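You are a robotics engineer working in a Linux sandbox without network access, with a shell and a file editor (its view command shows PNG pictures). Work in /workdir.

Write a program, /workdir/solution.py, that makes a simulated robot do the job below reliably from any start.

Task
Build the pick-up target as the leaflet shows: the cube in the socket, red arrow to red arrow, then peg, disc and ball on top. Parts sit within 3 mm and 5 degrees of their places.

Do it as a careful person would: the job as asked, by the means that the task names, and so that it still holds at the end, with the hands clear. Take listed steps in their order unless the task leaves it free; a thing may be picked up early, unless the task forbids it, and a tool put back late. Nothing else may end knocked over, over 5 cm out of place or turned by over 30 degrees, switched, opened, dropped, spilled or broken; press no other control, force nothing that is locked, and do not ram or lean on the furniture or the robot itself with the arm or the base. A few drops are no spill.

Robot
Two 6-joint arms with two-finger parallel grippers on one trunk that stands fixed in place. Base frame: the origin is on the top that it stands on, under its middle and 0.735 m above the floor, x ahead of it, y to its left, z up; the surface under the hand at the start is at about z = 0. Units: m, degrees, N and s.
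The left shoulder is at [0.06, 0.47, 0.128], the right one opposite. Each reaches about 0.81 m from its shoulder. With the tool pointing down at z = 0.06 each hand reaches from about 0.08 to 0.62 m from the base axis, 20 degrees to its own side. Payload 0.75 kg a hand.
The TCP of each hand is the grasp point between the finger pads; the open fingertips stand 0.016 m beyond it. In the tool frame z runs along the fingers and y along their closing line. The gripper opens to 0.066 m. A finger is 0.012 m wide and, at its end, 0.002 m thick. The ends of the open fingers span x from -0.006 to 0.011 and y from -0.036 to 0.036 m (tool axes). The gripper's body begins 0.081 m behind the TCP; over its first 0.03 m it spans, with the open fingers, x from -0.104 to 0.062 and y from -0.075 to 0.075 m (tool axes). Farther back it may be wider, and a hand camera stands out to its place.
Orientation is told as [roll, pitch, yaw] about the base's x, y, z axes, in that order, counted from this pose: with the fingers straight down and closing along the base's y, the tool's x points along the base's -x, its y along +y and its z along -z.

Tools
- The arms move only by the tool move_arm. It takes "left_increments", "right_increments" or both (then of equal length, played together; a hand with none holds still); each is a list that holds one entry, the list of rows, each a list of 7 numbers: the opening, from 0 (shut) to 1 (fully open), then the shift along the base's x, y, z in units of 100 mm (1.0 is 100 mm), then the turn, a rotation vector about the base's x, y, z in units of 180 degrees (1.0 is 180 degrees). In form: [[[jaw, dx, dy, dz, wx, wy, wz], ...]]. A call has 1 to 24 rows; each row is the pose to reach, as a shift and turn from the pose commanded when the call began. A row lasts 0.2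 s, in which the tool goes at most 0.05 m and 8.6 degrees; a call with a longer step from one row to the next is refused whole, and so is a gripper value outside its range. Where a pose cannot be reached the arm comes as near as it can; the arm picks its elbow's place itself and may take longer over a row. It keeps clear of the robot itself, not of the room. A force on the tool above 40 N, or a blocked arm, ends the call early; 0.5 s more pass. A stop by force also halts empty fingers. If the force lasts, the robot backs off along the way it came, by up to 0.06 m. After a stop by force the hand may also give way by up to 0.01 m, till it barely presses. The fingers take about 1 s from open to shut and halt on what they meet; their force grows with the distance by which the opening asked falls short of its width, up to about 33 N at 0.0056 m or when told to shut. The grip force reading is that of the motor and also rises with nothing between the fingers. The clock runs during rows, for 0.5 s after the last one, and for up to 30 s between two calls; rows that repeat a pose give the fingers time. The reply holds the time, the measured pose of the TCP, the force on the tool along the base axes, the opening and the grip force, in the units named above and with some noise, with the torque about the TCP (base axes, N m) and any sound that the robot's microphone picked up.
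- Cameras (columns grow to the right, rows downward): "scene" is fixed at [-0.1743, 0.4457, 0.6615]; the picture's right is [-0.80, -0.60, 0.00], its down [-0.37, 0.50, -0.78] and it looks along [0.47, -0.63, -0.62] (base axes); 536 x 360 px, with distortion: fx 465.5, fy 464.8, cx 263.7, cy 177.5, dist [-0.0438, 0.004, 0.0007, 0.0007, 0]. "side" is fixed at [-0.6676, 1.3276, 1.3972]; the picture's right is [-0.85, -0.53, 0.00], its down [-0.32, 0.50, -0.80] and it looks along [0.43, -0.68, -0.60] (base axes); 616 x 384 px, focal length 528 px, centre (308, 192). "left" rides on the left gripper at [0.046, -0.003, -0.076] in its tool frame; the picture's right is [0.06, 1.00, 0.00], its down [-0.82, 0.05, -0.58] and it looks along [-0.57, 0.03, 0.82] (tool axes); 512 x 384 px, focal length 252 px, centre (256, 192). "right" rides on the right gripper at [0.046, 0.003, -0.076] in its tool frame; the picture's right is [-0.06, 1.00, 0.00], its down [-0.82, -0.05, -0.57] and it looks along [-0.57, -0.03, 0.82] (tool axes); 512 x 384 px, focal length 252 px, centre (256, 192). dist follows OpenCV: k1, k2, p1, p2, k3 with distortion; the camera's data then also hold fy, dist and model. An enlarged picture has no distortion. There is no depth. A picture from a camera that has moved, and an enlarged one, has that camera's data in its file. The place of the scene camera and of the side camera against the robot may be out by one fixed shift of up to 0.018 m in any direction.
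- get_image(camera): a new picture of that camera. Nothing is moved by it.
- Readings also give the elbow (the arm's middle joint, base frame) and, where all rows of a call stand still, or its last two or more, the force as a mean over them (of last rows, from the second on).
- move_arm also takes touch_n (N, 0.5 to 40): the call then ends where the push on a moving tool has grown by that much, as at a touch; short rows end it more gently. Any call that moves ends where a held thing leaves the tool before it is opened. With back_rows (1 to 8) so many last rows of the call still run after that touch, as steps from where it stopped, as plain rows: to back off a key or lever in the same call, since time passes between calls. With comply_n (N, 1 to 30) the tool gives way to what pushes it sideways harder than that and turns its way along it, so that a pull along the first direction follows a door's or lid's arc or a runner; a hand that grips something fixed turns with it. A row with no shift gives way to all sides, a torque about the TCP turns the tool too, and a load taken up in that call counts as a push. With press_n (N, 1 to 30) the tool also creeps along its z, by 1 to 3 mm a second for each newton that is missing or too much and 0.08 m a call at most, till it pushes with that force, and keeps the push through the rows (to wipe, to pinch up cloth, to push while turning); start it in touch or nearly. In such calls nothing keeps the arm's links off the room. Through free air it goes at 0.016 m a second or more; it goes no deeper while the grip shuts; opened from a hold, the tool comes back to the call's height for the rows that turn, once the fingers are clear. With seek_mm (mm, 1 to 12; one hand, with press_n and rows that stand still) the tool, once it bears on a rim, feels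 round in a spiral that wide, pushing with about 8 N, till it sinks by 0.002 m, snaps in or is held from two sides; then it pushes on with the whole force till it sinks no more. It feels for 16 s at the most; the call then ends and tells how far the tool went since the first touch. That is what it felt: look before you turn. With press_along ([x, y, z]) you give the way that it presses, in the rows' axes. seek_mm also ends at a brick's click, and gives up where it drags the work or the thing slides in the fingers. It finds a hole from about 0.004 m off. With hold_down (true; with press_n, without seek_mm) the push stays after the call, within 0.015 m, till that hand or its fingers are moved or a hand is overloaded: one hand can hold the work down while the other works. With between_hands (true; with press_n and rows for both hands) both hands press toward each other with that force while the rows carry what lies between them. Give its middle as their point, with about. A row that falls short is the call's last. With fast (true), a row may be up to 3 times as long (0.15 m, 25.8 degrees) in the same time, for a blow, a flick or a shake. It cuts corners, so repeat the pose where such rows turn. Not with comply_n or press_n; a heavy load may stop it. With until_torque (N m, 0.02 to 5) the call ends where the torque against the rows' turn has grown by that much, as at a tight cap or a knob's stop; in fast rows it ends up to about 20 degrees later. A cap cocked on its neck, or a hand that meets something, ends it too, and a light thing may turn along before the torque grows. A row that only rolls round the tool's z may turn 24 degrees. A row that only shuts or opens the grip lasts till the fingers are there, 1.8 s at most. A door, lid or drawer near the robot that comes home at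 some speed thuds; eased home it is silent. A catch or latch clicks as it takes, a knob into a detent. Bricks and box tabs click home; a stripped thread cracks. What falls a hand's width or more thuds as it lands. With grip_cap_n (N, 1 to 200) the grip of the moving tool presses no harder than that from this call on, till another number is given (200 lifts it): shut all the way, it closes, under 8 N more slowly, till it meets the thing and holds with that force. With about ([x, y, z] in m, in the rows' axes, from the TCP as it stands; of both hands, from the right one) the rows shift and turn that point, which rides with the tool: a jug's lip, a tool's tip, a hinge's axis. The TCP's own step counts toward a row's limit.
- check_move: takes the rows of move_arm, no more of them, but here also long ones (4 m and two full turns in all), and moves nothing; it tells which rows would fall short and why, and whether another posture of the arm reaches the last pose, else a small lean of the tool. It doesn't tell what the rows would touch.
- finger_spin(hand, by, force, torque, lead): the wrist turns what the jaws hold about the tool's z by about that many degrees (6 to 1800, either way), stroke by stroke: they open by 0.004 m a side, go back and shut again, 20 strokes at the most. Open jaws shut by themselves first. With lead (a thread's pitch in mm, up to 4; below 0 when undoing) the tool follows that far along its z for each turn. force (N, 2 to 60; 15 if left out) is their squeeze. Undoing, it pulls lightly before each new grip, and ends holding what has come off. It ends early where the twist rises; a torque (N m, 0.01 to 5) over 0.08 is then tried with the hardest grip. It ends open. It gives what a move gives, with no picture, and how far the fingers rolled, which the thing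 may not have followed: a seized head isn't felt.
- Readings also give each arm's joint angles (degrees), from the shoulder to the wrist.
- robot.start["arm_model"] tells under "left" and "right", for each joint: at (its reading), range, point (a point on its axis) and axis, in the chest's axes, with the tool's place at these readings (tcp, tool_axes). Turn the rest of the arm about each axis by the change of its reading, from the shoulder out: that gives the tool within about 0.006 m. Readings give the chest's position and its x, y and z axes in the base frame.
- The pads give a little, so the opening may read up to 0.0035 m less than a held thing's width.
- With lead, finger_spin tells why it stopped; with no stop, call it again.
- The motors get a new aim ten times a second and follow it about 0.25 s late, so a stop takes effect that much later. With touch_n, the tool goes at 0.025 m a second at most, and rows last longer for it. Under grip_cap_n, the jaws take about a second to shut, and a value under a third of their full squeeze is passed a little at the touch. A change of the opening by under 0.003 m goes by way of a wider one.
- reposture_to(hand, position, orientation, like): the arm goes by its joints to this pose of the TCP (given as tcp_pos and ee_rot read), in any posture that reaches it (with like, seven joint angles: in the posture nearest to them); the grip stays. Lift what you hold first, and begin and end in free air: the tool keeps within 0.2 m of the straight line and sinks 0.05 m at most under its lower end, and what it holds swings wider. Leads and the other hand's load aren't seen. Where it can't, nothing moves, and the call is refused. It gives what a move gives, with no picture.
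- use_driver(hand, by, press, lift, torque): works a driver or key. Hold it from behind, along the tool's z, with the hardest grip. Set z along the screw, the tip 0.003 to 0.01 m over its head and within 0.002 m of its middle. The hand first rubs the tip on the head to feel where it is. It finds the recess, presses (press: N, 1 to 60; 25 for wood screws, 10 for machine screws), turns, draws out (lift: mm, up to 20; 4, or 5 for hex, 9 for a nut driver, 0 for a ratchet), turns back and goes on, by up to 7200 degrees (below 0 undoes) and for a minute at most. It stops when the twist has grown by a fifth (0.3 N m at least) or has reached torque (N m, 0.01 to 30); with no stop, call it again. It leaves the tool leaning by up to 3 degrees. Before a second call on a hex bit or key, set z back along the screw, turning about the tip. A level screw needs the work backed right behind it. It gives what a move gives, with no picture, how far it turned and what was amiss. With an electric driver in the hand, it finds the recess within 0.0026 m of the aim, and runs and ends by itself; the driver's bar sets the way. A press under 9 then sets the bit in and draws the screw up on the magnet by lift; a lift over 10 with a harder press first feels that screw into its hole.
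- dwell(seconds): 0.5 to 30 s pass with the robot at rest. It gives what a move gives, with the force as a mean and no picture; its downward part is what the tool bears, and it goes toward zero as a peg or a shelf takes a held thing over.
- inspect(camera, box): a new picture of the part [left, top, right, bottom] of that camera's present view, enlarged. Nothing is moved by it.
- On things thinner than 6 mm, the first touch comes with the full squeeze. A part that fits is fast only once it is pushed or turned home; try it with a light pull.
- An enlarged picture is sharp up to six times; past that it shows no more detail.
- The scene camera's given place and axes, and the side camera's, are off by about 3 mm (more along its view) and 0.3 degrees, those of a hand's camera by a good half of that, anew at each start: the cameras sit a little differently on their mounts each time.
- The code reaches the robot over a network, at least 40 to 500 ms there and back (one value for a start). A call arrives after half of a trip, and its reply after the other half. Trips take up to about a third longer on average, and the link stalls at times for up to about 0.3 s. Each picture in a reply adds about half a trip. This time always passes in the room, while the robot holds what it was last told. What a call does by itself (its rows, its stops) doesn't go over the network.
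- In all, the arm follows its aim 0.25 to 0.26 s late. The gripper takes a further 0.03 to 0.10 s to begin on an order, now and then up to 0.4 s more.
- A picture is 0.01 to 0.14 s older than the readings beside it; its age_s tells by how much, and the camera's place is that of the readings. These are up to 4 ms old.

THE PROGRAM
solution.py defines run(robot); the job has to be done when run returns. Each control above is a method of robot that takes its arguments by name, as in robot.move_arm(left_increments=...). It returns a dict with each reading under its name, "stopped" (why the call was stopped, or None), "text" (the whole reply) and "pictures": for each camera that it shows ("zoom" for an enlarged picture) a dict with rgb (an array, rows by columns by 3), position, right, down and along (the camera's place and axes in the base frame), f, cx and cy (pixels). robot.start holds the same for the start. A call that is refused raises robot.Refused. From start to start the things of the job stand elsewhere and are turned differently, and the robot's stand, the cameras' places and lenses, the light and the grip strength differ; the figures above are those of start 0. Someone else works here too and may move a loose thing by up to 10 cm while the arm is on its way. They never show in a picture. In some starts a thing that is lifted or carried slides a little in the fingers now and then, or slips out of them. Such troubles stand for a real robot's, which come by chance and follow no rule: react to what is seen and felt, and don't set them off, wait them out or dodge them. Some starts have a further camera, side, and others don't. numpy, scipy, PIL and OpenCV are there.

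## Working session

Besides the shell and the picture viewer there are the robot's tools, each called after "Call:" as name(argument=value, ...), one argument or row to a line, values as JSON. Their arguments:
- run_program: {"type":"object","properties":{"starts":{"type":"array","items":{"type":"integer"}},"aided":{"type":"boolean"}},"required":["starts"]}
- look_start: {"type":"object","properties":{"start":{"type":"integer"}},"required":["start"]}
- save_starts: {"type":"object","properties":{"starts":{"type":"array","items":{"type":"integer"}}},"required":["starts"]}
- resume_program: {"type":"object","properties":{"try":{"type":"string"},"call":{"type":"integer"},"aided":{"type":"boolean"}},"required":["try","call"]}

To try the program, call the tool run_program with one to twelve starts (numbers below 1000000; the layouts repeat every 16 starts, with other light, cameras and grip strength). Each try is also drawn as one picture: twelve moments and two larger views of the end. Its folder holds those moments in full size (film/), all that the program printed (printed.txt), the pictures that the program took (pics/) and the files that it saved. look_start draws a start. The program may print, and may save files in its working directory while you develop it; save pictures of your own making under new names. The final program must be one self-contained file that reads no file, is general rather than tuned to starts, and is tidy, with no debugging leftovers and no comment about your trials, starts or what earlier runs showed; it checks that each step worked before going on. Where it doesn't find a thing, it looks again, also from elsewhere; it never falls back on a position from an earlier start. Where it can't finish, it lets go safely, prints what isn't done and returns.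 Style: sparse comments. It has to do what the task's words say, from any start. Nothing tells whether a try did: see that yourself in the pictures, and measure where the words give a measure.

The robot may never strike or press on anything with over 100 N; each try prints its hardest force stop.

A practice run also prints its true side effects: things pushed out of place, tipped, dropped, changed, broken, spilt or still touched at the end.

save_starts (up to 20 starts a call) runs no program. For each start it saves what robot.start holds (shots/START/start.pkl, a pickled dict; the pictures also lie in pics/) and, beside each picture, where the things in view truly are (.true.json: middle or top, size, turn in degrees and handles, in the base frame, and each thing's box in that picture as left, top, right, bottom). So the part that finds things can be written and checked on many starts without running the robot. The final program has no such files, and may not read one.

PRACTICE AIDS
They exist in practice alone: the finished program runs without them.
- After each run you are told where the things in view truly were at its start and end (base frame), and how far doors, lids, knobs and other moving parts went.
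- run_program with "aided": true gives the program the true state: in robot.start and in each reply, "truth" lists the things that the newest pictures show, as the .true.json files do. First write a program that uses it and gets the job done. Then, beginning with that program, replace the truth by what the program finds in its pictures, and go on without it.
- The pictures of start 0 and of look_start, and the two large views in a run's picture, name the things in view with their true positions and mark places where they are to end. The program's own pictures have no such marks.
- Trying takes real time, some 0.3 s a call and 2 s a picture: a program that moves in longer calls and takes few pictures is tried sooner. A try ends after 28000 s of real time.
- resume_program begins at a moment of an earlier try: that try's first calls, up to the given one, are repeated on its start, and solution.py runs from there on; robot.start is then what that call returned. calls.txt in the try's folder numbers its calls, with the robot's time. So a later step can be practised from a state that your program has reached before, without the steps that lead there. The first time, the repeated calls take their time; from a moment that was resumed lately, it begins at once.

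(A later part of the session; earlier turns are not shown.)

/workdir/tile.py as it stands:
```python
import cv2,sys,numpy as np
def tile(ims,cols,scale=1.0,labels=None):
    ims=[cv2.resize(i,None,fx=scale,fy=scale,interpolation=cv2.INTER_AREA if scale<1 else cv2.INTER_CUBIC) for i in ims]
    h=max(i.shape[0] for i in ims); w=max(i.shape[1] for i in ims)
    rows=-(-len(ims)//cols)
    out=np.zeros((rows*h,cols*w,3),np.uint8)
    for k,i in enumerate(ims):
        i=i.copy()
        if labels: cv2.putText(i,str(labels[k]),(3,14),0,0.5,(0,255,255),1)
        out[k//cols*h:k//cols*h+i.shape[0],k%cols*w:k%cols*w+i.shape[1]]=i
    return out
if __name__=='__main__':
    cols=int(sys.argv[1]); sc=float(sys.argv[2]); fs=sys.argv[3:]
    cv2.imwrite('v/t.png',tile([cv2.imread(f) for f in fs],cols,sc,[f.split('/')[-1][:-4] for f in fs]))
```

Call:
run_program(
  starts=[41,42,46,47,48,49,50,51,52,53],
  aided=true,
)

```text
start 41: the program ran to its end; ended at 272 s after 250 calls; force stops 0; side effects: none; picture: runs/018_start41/film.png
truly, at the start (base frame, m): drilled cube middle [0.181, 0.118, 0.025], turned -147.0 degrees; round peg middle [0.305, -0.162, 0.048], turned 90.0 degrees; cup disc middle [0.326, 0.129, 0.013], turned 110.0 degrees; hard ball middle [0.314, -0.103, 0.025], turned -17.0 degrees; leaflet middle [0.55, 0.007, 0.133], turned -89.0 degrees; tennis ball middle [0.615, -0.4, 0.033], turned -90.0 degrees; clipboard middle [0.415, -0.52, 0.009], turned -93.0 degrees
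truly, at the end (base frame, m): drilled cube middle [0.295, 0.0, 0.033], turned -90.0 degrees; round peg middle [0.295, 0.0, 0.07], turned 102.0 degrees; cup disc middle [0.295, 0.0, 0.109], turned 96.0 degrees; hard ball middle [0.295, 0.0, 0.143], turned -16.0 degrees; clipboard middle [0.415, -0.52, 0.009], turned -93.0 degrees; camera middle [0.585, 0.5, 0.044], turned -65.0 degrees; tennis ball middle [0.615, -0.4, 0.033], turned -90.0 degrees
[58] plan cube left cost 0.2 tilt 8 
[66]    !! stopped in row 8 (left hand): the held thing left the tool; the commanded pose is now the measured one []
[66] The cube slipped out of the fingers; looking again
[74] plan cube left cost 0.2 tilt 8 
[78] The cube is not where it was; looking again
[83] plan cube left cost 0.2 tilt 8 
[94] DROP cube 9 14 [231.    23.2   77.81]
[96] The cube slipped out of the fingers; looking again
[104] plan cube left cost 0.1 tilt 8 
[121] lower cube [ 1.36 -0.99  0.76] [-1.6  5.1  9.3]
[127] lower cube [ 2.45 -2.24  1.52] [-4.   8.2  8.3]
[135] lower cube [ 1.01 -0.66  0.34] [-6.1 11.5  5.4]
[158] plan peg right cost 0.0 tilt 8 
[189] plan disc left cost 0.0 tilt 8 
[223] plan ball right cost 0.3 tilt 0 
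[250] Cube, peg, disc and ball sit in their places.
[250] cpu 21 sim 271.8

start 42: the program ran to its end; ended at 344 s after 236 calls; force stops 0; side effects: none; picture: runs/018_start42/film.png
truly, at the start (base frame, m): drilled cube middle [0.278, 0.145, 0.025], turned 174.0 degrees; round peg middle [0.205, -0.212, 0.048], turned 90.0 degrees; cup disc middle [0.182, 0.132, 0.013], turned -136.0 degrees; hard ball middle [0.292, -0.248, 0.025], turned -149.0 degrees; leaflet middle [0.461, -0.025, 0.133], turned -89.0 degrees; tennis ball middle [0.515, -0.45, 0.033], turned -90.0 degrees; camera middle [0.485, 0.45, 0.044], turned -65.0 degrees
truly, at the end (base frame, m): drilled cube middle [0.195, -0.05, 0.033], turned -90.0 degrees; round peg middle [0.195, -0.05, 0.07], turned 112.0 degrees; cup disc middle [0.195, -0.05, 0.109], turned -148.0 degrees; hard ball middle [0.195, -0.05, 0.143], turned -119.0 degrees; camera middle [0.485, 0.45, 0.044], turned -65.0 degrees; tennis ball middle [0.515, -0.45, 0.033], turned -90.0 degrees; clipboard middle [0.315, -0.57, 0.009], turned -93.0 degrees
[53] plan cube left cost 0.2 tilt 8 
[63] DROP cube 16 18 [200.91 -40.91  73.86]
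[65] The cube slipped out of the fingers; looking again
[87] seated cube False [-4.96 -5.93 11.69]
[91] seated cube False [-4.82 -4.45 11.04]
[91] plan cube right cost 2.4 tilt 24 
[115] lower cube [1.33 2.38 0.96] [-2.2 -7.5 11. ]
[135] plan peg right cost 0.0 tilt 8 
[173] plan disc left cost 0.0 tilt 8 
[207] plan ball right cost 0.2 tilt 0 
[236] Cube, peg, disc and ball sit in their places.
[236] cpu 22 sim 343.2

start 46: the program ran to its end; ended at 262 s after 230 calls; force stops 0; side effects: none; picture: runs/018_start46/film.png
truly, at the start (base frame, m): drilled cube middle [0.345, -0.045, 0.025], turned -25.0 degrees; round peg middle [0.255, -0.112, 0.048], turned 90.0 degrees; cup disc middle [0.306, 0.2, 0.013], turned 46.0 degrees; hard ball middle [0.387, -0.192, 0.025], turned -60.0 degrees; leaflet middle [0.502, 0.065, 0.133], turned -90.0 degrees; tennis ball middle [0.565, -0.35, 0.033], turned -90.0 degrees; clipboard middle [0.365, -0.47, 0.009], turned -93.0 degrees
truly, at the end (base frame, m): drilled cube middle [0.245, 0.05, 0.033], turned -90.0 degrees; round peg middle [0.245, 0.05, 0.07], turned 114.0 degrees; cup disc middle [0.245, 0.049, 0.109], turned 25.0 degrees; hard ball middle [0.245, 0.049, 0.143], turned -58.0 degrees; clipboard middle [0.365, -0.47, 0.009], turned -93.0 degrees; camera middle [0.535, 0.55, 0.044], turned -65.0 degrees; tennis ball middle [0.565, -0.35, 0.033], turned -90.0 degrees; leaflet middle [0.502, 0.065, 0.133], turned -90.0 degrees
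[53] plan cube right cost 0.2 tilt 8 
[66] DROP cube 9 14 [280.25  19.09  82.83]
[68] The cube slipped out of the fingers; looking again
[88] plan cube left cost 0.3 tilt 6 
[121] plan peg right cost 0.1 tilt 8 
[163] plan disc left cost 0.0 tilt 8 
[197] plan ball right cost 0.5 tilt 0 
[230] Cube, peg, disc and ball sit in their places.
[230] cpu 23 sim 261.3

start 47: the program ran to its end; ended at 521 s after 351 calls; force stops 0; side effects: none; picture: runs/018_start47/film.png
truly, at the start (base frame, m): drilled cube middle [0.264, 0.214, 0.025], turned -39.0 degrees; round peg middle [0.305, -0.062, 0.048], turned 90.0 degrees; cup disc middle [0.074, 0.199, 0.013], turned 53.0 degrees; hard ball middle [0.344, -0.189, 0.025], turned 55.0 degrees; leaflet middle [0.471, 0.123, 0.133], turned -86.0 degrees; tennis ball middle [0.615, -0.3, 0.033], turned -90.0 degrees; clipboard middle [0.415, -0.42, 0.009], turned -93.0 degrees
truly, at the end (base frame, m): drilled cube middle [0.295, 0.1, 0.033], turned -90.0 degrees; round peg middle [0.295, 0.1, 0.07], turned 104.0 degrees; cup disc middle [0.296, 0.1, 0.109], turned 87.0 degrees; hard ball middle [0.296, 0.1, 0.143], turned 87.0 degrees; clipboard middle [0.415, -0.42, 0.009], turned -93.0 degrees; camera middle [0.585, 0.6, 0.044], turned -65.0 degrees; tennis ball middle [0.615, -0.3, 0.033], turned -90.0 degrees; leaflet middle [0.471, 0.123, 0.133], turned -86.0 degrees
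[63] plan cube left cost 0.1 tilt 8 
[73] DROP cube 4 10 [273.   168.99  75.47]
[75] The cube slipped out of the fingers; looking again
[110] marked face [240.75 245.55  28.12] tilt 180.0 hd 155.4 | true [250. 242.  25.] tilt 90 yaw 103.0
[110] plan cube left cost 10.7 tilt 50 to [210.   325.68  25.  ] tilt 90.0 hd 120.0
[160] marked face [209.34 328.27  25.31] tilt 180.0 hd -149.9 | true [217. 322.  25.] tilt 180 yaw 30.0
[160] plan cube left cost 10.6 tilt 40 to [250.   385.68  25.  ] tilt 90.0 hd -30.0
[200] marked face [250.29 387.22  25.25] tilt 90.0 hd -141.7 | true [252. 381.  25.] tilt 90 yaw 150.0
[200] plan cube left cost 5.5 tilt 50 to [170.   285.68  25.  ] tilt 0.0 hd -60.0
[224] plan cube left cost 0.1 tilt 8 
[255] plan peg left cost 0.2 tilt 15 
[289] plan disc left cost 0.0 tilt 8 
[323] plan ball right cost 1.0 tilt 0 
[351] Cube, peg, disc and ball sit in their places.
[351] cpu 35 sim 520.6

start 48: the program ran to its end; ended at 543 s after 334 calls; force stops 0; side effects: none; picture: runs/018_start48/film.png
truly, at the start (base frame, m): drilled cube middle [0.341, -0.151, 0.025], turned 102.0 degrees; round peg middle [0.255, -0.212, 0.048], turned 90.0 degrees; cup disc middle [0.126, 0.077, 0.013], turned 90.0 degrees; hard ball middle [0.258, -0.153, 0.025], turned -176.0 degrees; leaflet middle [0.496, -0.056, 0.133], turned -93.0 degrees; tennis ball middle [0.565, -0.45, 0.033], turned -90.0 degrees; clipboard middle [0.365, -0.57, 0.009], turned -93.0 degrees
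truly, at the end (base frame, m): drilled cube middle [0.245, -0.049, 0.033], turned -90.0 degrees; round peg middle [0.245, -0.049, 0.07], turned 112.0 degrees; cup disc middle [0.245, -0.05, 0.109], turned 87.0 degrees; hard ball middle [0.245, -0.05, 0.143], turned -177.0 degrees; clipboard middle [0.365, -0.57, 0.009], turned -93.0 degrees; camera middle [0.535, 0.45, 0.044], turned -65.0 degrees; tennis ball middle [0.565, -0.45, 0.033], turned -90.0 degrees; leaflet middle [0.496, -0.056, 0.133], turned -93.0 degrees
[55] plan cube right cost 0.4 tilt 8 
[65] DROP cube 20 34 [285.09 -87.45 101.32]
[67] The cube slipped out of the fingers; looking again
[100] marked face [ 361.07 -175.42   22.43] tilt 180.0 hd 65.7 | true [ 360. -172.   25.] tilt 180 yaw -114.0
[100] plan cube right cost 15.1 tilt 0 to [ 130.   -211.46   25.  ] tilt 180.0 hd 0.0
[151] marked face [ 130.38 -209.24   26.92] tilt 180.0 hd -90.0 | true [ 132. -207.   25.] tilt 180 yaw 179.0
[151] plan cube right cost 10.7 tilt 40 to [ 150.   -291.46   25.  ] tilt 90.0 hd 0.0
[189] marked face [ 149.54 -291.38   25.47] tilt 90.0 hd 155.9 | true [ 152. -292.   25.] tilt 90 yaw 60.0
[189] plan cube right cost 5.5 tilt 50 to [ 110.   -191.46   25.  ] tilt 0.0 hd 90.0
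[212] plan cube right cost 0.2 tilt 8 
[244] plan peg right cost 0.0 tilt 8 
[274] plan disc right cost 0.0 tilt 8 
[306] plan ball right cost 0.3 tilt 15 
[334] Cube, peg, disc and ball sit in their places.
[334] cpu 55 sim 542.8

start 49: the program ran to its end; ended at 767 s after 375 calls; force stops 0; side effects: none; picture: runs/018_start49/film.png
truly, at the start (base frame, m): drilled cube middle [0.16, 0.293, 0.025], turned -87.0 degrees; round peg middle [0.205, -0.162, 0.048], turned 90.0 degrees; cup disc middle [0.165, 0.143, 0.013], turned 131.0 degrees; hard ball middle [0.226, -0.066, 0.033], turned 145.0 degrees; leaflet middle [0.437, -0.08, 0.133], turned -94.0 degrees; camera middle [0.485, 0.5, 0.044], turned -65.0 degrees
truly, at the end (base frame, m): drilled cube middle [0.195, 0.0, 0.033], turned -90.0 degrees; round peg middle [0.196, 0.0, 0.07], turned 102.0 degrees; cup disc middle [0.195, 0.001, 0.109], turned 125.0 degrees; hard ball middle [0.195, 0.001, 0.143], turned 132.0 degrees; camera middle [0.485, 0.5, 0.044], turned -65.0 degrees; clipboard middle [0.315, -0.52, 0.009], turned -93.0 degrees; tennis ball middle [0.515, -0.4, 0.033], turned -90.0 degrees; leaflet middle [0.437, -0.08, 0.133], turned -94.0 degrees
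[53] plan cube left cost 0.1 tilt 8 
[63] DROP cube 10 19 [205.63 127.96  98.3 ]
[65] The cube slipped out of the fingers; looking again
[99] marked face [291.62  74.45  23.05] tilt 180.0 hd 27.4 | true [287.  78.  25.] tilt 180 yaw -153.0
[99] plan cube left cost 11.5 tilt 50 to [170.   257.53  25.  ] tilt 90.0 hd 0.0
[153] marked face [170.42 255.35  25.71] tilt 180.0 hd -150.3 | true [ 98. 318.  25.] tilt 90 yaw -153.0
[153] plan cube left cost 10.6 tilt 40 to [170.   257.53  25.  ] tilt 90.0 hd 120.0
[164] The cube is not where it was; looking again
[189] marked face [100.   316.45  22.98] tilt 90.0 hd -61.5 | true [ 98. 318.  25.] tilt 90 yaw -153.0
[189] plan cube left cost 8.4 tilt 0 to [210.   237.53  25.  ] tilt 90.0 hd -120.0
[229] marked face [211.47 235.53  23.64] tilt 90.0 hd -120.1 | true [206. 238.  25.] tilt 90 yaw 151.0
[229] plan cube left cost 4.8 tilt 50 to [210.   237.53  25.  ] tilt 0.0 hd 30.0
[256] plan cube left cost 0.0 tilt 8 
[285] plan peg right cost 0.0 tilt 8 
[317] plan disc left cost 0.0 tilt 8 
[348] plan ball right cost 0.5 tilt 22 
[375] Cube, peg, disc and ball sit in their places.
[375] cpu 85 sim 766.2

start 50: the program ran to its end; ended at 503 s after 331 calls; force stops 0; side effects: none; picture: runs/018_start50/film.png
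truly, at the start (base frame, m): drilled cube middle [0.314, 0.329, 0.025], turned 127.0 degrees; round peg middle [0.255, -0.212, 0.048], turned 90.0 degrees; cup disc middle [0.135, 0.183, 0.013], turned -22.0 degrees; hard ball middle [0.333, -0.235, 0.025], turned -139.0 degrees; leaflet middle [0.466, 0.058, 0.133], turned -89.0 degrees; camera middle [0.535, 0.45, 0.044], turned -65.0 degrees
truly, at the end (base frame, m): drilled cube middle [0.245, -0.05, 0.033], turned -90.0 degrees; round peg middle [0.245, -0.05, 0.07], turned 90.0 degrees; cup disc middle [0.246, -0.05, 0.109], turned -27.0 degrees; hard ball middle [0.246, -0.05, 0.143], turned -108.0 degrees; clipboard middle [0.365, -0.57, 0.009], turned -93.0 degrees; camera middle [0.535, 0.45, 0.044], turned -65.0 degrees; tennis ball middle [0.565, -0.45, 0.033], turned -90.0 degrees; leaflet middle [0.466, 0.058, 0.133], turned -89.0 degrees
[55] plan cube left cost 0.6 tilt 8 
[66] DROP cube 16 29 [330.43 155.91  97.65]
[68] The cube slipped out of the fingers; looking again
[103] marked face [287.07 221.58  24.56] tilt 180.0 hd 176.5 | true [289. 217.  25.] tilt 90 yaw 176.0
[103] plan cube left cost 10.9 tilt 50 to [190.   112.42  25.  ] tilt 90.0 hd -90.0
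[154] marked face [190.93 112.49  26.34] tilt 180.0 hd -90.0 | true [195. 110.  25.] tilt 180 yaw -91.0
[154] plan cube left cost 11.1 tilt 40 to [230.   232.42  25.  ] tilt 90.0 hd 0.0
[183] marked face [228.76 230.66  25.1 ] tilt 90.0 hd 151.2 | true [232. 226.  25.] tilt 90 yaw 61.0
[183] plan cube left cost 4.9 tilt 50 to [230.   232.42  25.  ] tilt 0.0 hd 30.0
[207] plan cube left cost 0.1 tilt 8 
[236] plan peg right cost 0.1 tilt 8 
[266] plan disc left cost 0.1 tilt 8 
[303] plan ball right cost 0.3 tilt 8 
[331] Cube, peg, disc and ball sit in their places.
[331] cpu 40 sim 502.6

start 51: the program ran to its end; ended at 307 s after 257 calls; force stops 0; side effects: none; picture: runs/018_start51/film.png
truly, at the start (base frame, m): drilled cube middle [0.18, -0.083, 0.025], turned -178.0 degrees; round peg middle [0.355, -0.212, 0.048], turned 90.0 degrees; cup disc middle [0.516, 0.295, 0.013], turned 172.0 degrees; hard ball middle [0.326, 0.005, 0.033], turned -158.0 degrees; leaflet middle [0.574, -0.143, 0.133], turned -79.0 degrees; tennis ball middle [0.665, -0.45, 0.033], turned -90.0 degrees
truly, at the end (base frame, m): drilled cube middle [0.345, -0.05, 0.033], turned -90.0 degrees; round peg middle [0.345, -0.05, 0.07], turned 111.0 degrees; cup disc middle [0.345, -0.049, 0.109], turned 135.0 degrees; hard ball middle [0.345, -0.049, 0.143], turned -144.0 degrees; clipboard middle [0.465, -0.57, 0.009], turned -93.0 degrees; camera middle [0.635, 0.45, 0.044], turned -65.0 degrees; tennis ball middle [0.665, -0.45, 0.033], turned -90.0 degrees; leaflet middle [0.574, -0.143, 0.133], turned -79.0 degrees
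[70] plan cube right cost 0.2 tilt 8 
[80] DROP cube 13 16 [322.13 -53.72  76.04]
[82] The cube slipped out of the fingers; looking again
[108] plan cube right cost 1.9 tilt 10 
[132] lower cube [1.12 1.27 1.42] [-4.8 -7.5  7.6]
[151] plan peg right cost 0.0 tilt 8 
[185] plan disc left cost 0.9 tilt 15 
[228] plan ball left cost 1.1 tilt 30 
[257] Cube, peg, disc and ball sit in their places.
[257] cpu 33 sim 306.5

start 52: the program ran to its end; ended at 236 s after 199 calls; force stops 0; side effects: none; picture: runs/018_start52/film.png
truly, at the start (base frame, m): drilled cube middle [0.135, -0.026, 0.025], turned -139.0 degrees; round peg middle [0.255, -0.212, 0.048], turned 90.0 degrees; cup disc middle [0.273, -0.139, 0.013], turned -78.0 degrees; hard ball middle [0.327, -0.009, 0.025], turned -14.0 degrees; leaflet middle [0.5, -0.064, 0.133], turned -94.0 degrees; tennis ball middle [0.565, -0.45, 0.033], turned -90.0 degrees; clipboard middle [0.365, -0.57, 0.009], turned -93.0 degrees
truly, at the end (base frame, m): drilled cube middle [0.245, -0.05, 0.033], turned -90.0 degrees; round peg middle [0.245, -0.049, 0.07], turned 105.0 degrees; cup disc middle [0.245, -0.049, 0.109], turned -74.0 degrees; hard ball middle [0.245, -0.049, 0.143], turned 1.0 degrees; clipboard middle [0.365, -0.57, 0.009], turned -93.0 degrees; camera middle [0.535, 0.45, 0.044], turned -65.0 degrees; tennis ball middle [0.565, -0.45, 0.033], turned -90.0 degrees; leaflet middle [0.5, -0.064, 0.133], turned -94.0 degrees
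[53] plan cube left cost 0.4 tilt 15 
[64] DROP cube 6 12 [179.31 -44.85  89.11]
[66] The cube slipped out of the fingers; looking again
[74] plan cube left cost 0.0 tilt 8 
[110] plan peg right cost 0.0 tilt 8 
[139] plan disc right cost 0.5 tilt 0 
[171] plan ball right cost 0.5 tilt 0 
[199] Cube, peg, disc and ball sit in their places.
[199] cpu 18 sim 235.6

start 53: the program ran to its end; ended at 355 s after 275 calls; force stops 0; side effects: none; picture: runs/018_start53/film.png
truly, at the start (base frame, m): drilled cube middle [0.284, 0.254, 0.025], turned 102.0 degrees; round peg middle [0.255, -0.212, 0.048], turned 90.0 degrees; cup disc middle [0.129, -0.065, 0.013], turned 157.0 degrees; hard ball middle [0.187, -0.337, 0.025], turned -62.0 degrees; leaflet middle [0.429, -0.131, 0.133], turned -80.0 degrees; tennis ball middle [0.565, -0.45, 0.033], turned -90.0 degrees; clipboard middle [0.365, -0.57, 0.009], turned -93.0 degrees
truly, at the end (base frame, m): drilled cube middle [0.245, -0.05, 0.033], turned -90.0 degrees; round peg middle [0.245, -0.05, 0.07], turned 107.0 degrees; cup disc middle [0.246, -0.05, 0.109], turned 117.0 degrees; hard ball middle [0.246, -0.05, 0.143], turned -32.0 degrees; clipboard middle [0.365, -0.57, 0.009], turned -93.0 degrees; camera middle [0.535, 0.45, 0.044], turned -65.0 degrees; tennis ball middle [0.565, -0.45, 0.033], turned -90.0 degrees; leaflet middle [0.429, -0.131, 0.133], turned -80.0 degrees
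[68] plan cube left cost 0.5 tilt 8 
[79] DROP cube 36 41 [255.93  -8.    82.22]
[81] The cube slipped out of the fingers; looking again
[91] marked face [245.72  47.66  23.38] tilt 90.0 hd 11.5 | true [243.  50.  25.] tilt 90 yaw -31.0
[91] plan cube left cost 8.7 tilt 0 to [170.   169.52  25.  ] tilt 90.0 hd 150.0
[125] marked face [169.26 168.31  25.85] tilt 90.0 hd 150.0 | true [170. 168.  25.] tilt 90 yaw 60.0
[125] plan cube left cost 4.9 tilt 50 to [170.   149.52  25.  ] tilt 0.0 hd 30.0
[151] plan cube left cost 0.0 tilt 8 
[183] plan peg right cost 0.0 tilt 8 
[215] plan disc right cost 0.1 tilt 8 
[247] plan ball right cost 0.2 tilt 0 
[275] Cube, peg, disc and ball sit in their places.
[275] cpu 31 sim 354.6
```

```bash
cd /workdir && for a in "47 76 111" "50 69 104" "49 120 190"; do set -- $a; awk -F'[][]' -v a=$2 -v b=$3 '$2>=a && $2<=b' runs/018_start$1/detail.txt | grep "cube" | cut -c1-150; echo; done
```

```text
[82]   spot scene cube (False,) 0.93 seen 1.00 marks - [240.75 245.55  28.12] tilt 89.7 hd 47.5 | true [250. 242.  25.] tilt 90 yaw 103.0
[85]   track scene cube 0.93 seen 1.00 marks 0.00/0.00 [240.76 245.64  27.96] tilt 89.7 hd 51.9 | true [250. 242.  25.] tilt 90 yaw 103.0
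[86]   track side cube 0.52 seen 1.00 marks 0.00/0.00 [243.16 249.28  26.28] tilt 89.7 hd 0.2 | true [250. 242.  25.] tilt 90 yaw 103.0
[88]   track left cube 0.98 seen 1.00 marks 0.00/0.00 [245.12 248.87  23.83] tilt 89.7 hd -62.6 | true [250. 242.  25.] tilt 90 yaw 103.0
[92]   track right cube 0.97 seen 1.00 marks 0.00/0.00 [241.03 245.4   26.62] tilt 90.1 hd -135.5 | true [250. 242.  25.] tilt 90 yaw 103.0
[96]   track left cube 0.97 seen 1.00 marks 0.00/0.00 [244.4  249.19  24.38] tilt 89.8 hd -107.6 | true [250. 242.  25.] tilt 90 yaw 103.0
[100]   track right cube 0.72 seen 1.00 marks -0.92/0.00 [238.76 247.45  27.21] tilt 90.5 hd 137.8 | true [250. 242.  25.] tilt 90 yaw 103.0
[105]   track left cube 0.72 seen 1.00 marks -0.92/0.41 [244.42 247.14  25.42] tilt 89.9 hd -107.2 | true [250. 242.  25.] tilt 90 yaw 103.0
[110]   track right cube 0.98 seen 1.00 marks 0.00/0.00 [237.94 245.65  26.06] tilt 90.6 hd 156.2 | true [250. 242.  25.] tilt 90 yaw 103.0
[110] plan cube left cost 10.7 tilt 50 to [210.   325.68  25.  ] tilt 90.0 hd 120.0

[76]   spot scene cube (False,) 0.96 seen 1.00 marks - [287.07 221.58  24.56] tilt 90.1 hd 121.3 | true [289. 217.  25.] tilt 90 yaw 176.0
[78]   track scene cube 0.97 seen 1.00 marks 0.00/0.00 [286.91 221.38  24.75] tilt 90.1 hd 172.0 | true [289. 217.  25.] tilt 90 yaw 176.0
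[79]   track side cube 0.57 seen 1.00 marks 0.00/0.00 [290.05 217.83  22.88] tilt 89.8 hd -37.2 | true [289. 217.  25.] tilt 90 yaw 176.0
[81]   track left cube 0.97 seen 1.00 marks 0.00/0.67 [288.96 220.17  28.04] tilt 89.7 hd -37.1 | true [289. 217.  25.] tilt 90 yaw 176.0
[85]   track right cube 0.95 seen 1.00 marks 0.00/0.00 [281.29 218.6   25.48] tilt 90.1 hd 142.1 | true [289. 217.  25.] tilt 90 yaw 176.0
[89]   track left cube 0.94 seen 1.00 marks 0.00/0.00 [286.77 219.25  26.94] tilt 89.6 hd -23.3 | true [289. 217.  25.] tilt 90 yaw 176.0
[93]   track right cube 0.74 seen 1.00 marks -0.92/0.00 [280.98 218.28  24.96] tilt 90.0 hd 90.6 | true [289. 217.  25.] tilt 90 yaw 176.0
[98]   track left cube 0.72 seen 1.00 marks -0.92/0.14 [288.61 219.08  27.24] tilt 89.7 hd -51.8 | true [289. 217.  25.] tilt 90 yaw 176.0
[103]   track right cube 0.96 seen 1.00 marks 0.00/0.00 [280.46 218.35  25.78] tilt 90.0 hd -24.8 | true [289. 217.  25.] tilt 90 yaw 176.0
[103] plan cube left cost 10.9 tilt 50 to [190.   112.42  25.  ] tilt 90.0 hd -90.0

[126]   track scene cube 0.97 seen 1.00 marks 0.00/0.00 [167.51 255.15  23.06] tilt 90.2 hd -91.8 | true [165. 257.  25.] tilt 90 yaw -149.0
[128]   track scene cube 0.97 seen 1.00 marks 0.00/0.00 [167.54 255.13  22.99] tilt 90.2 hd -94.8 | true [165. 257.  25.] tilt 90 yaw -149.0
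[129]   track side cube 0.97 seen 1.00 marks 0.00/0.00 [167.12 254.82  27.27] tilt 90.3 hd -130.2 | true [165. 257.  25.] tilt 90 yaw -149.0
[131]   track left cube 0.99 seen 1.00 marks 0.00/0.00 [170.17 255.22  24.94] tilt 90.0 hd 109.0 | true [165. 257.  25.] tilt 90 yaw -149.0
[135]   track right cube 0.98 seen 1.00 marks 0.00/0.00 [171.87 255.07  26.49] tilt 89.8 hd 17.9 | true [165. 257.  25.] tilt 90 yaw -149.0
[139]   track left cube 0.98 seen 1.00 marks 0.00/0.00 [170.96 255.21  25.6 ] tilt 89.8 hd -23.7 | true [165. 257.  25.] tilt 90 yaw -149.0
[143]   track right cube 0.21 seen 1.00 marks 0.00/0.00 [163.11 248.77  27.82] tilt 90.3 hd -163.0 | true [109. 308.  25.] tilt 90 yaw -145.0
[148]   track left cube 0.00 seen 1.00 marks -0.92/0.00 [175.93 250.78  25.71] tilt 90.0 hd -12.4 | true [ 98. 318.  25.] tilt 90 yaw -153.0
[153]   track right cube 0.00 seen 1.00 marks 0.00/0.00 [184.75 252.    25.71] tilt 90.0 hd -12.4 | true [ 98. 318.  25.] tilt 90 yaw -153.0
[153] plan cube left cost 10.6 tilt 40 to [170.   257.53  25.  ] tilt 90.0 hd 120.0
[157]   track left cube 0.01 seen 0.93 marks 0.00/0.00 [146.28 261.22  25.71] tilt 180.0 hd -148.7 | true [ 98. 318.  25.] tilt 90 yaw -153.0
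[160]   spot left cube (False,) 0.16 seen 0.46 marks - [126.7  301.88  24.86] tilt 0.2 hd -2.5 | true [ 98. 318.  25.] tilt 90 yaw -153.0
[164]   spot left cube (True,) 0.28 seen 0.37 marks - [118.94 304.23  46.09] tilt 42.6 hd 64.3 | true [ 98. 318.  25.] tilt 90 yaw -153.0
[164] The cube is not where it was; looking again
[170]   spot scene cube (False,) 0.97 seen 1.00 marks - [100.   316.45  22.98] tilt 89.9 hd 28.5 | true [ 98. 318.  25.] tilt 90 yaw -153.0
[172]   track scene cube 0.97 seen 1.00 marks 0.00/0.00 [100.04 316.44  22.89] tilt 89.9 hd 28.5 | true [ 98. 318.  25.] tilt 90 yaw -153.0
[173]   track side cube 0.35 seen 1.00 marks -0.90/0.00 [ 99.4  314.83  28.38] tilt 90.1 hd 28.1 | true [ 98. 318.  25.] tilt 90 yaw -153.0
[176]   track right cube 0.71 seen 1.00 marks -0.93/0.00 [106.   317.03  26.24] tilt 90.0 hd 27.5 | true [ 98. 318.  25.] tilt 90 yaw -153.0
[180]   track left cube 0.96 seen 1.00 marks 0.00/0.00 [104.9  316.85  25.43] tilt 89.7 hd 27.5 | true [ 98. 318.  25.] tilt 90 yaw -153.0
[184]   track right cube 0.69 seen 1.00 marks -0.94/0.00 [106.08 316.47  25.79] tilt 90.0 hd 27.6 | true [ 98. 318.  25.] tilt 90 yaw -153.0
[189]   track left cube 0.76 seen 1.00 marks -0.90/0.45 [104.5  317.54  25.28] tilt 89.8 hd 27.6 | true [ 98. 318.  25.] tilt 90 yaw -153.0
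[189] plan cube left cost 8.4 tilt 0 to [210.   237.53  25.  ] tilt 90.0 hd -120.0
```

```bash
cd /workdir && python3 dev/ov.py 018_start47 88 105 110; cp v/t.png v/t2.png; python3 dev/ov.py 018_start50 81 98 103;  python3 -c "
import cv2,numpy as np
a=cv2.imread('/workdir/v/t.png');b=cv2.imread('/workdir/v/t2.png')
cv2.imwrite('/workdir/v/t.png',np.vstack([b,a]))"
```

```text
(no output)
```

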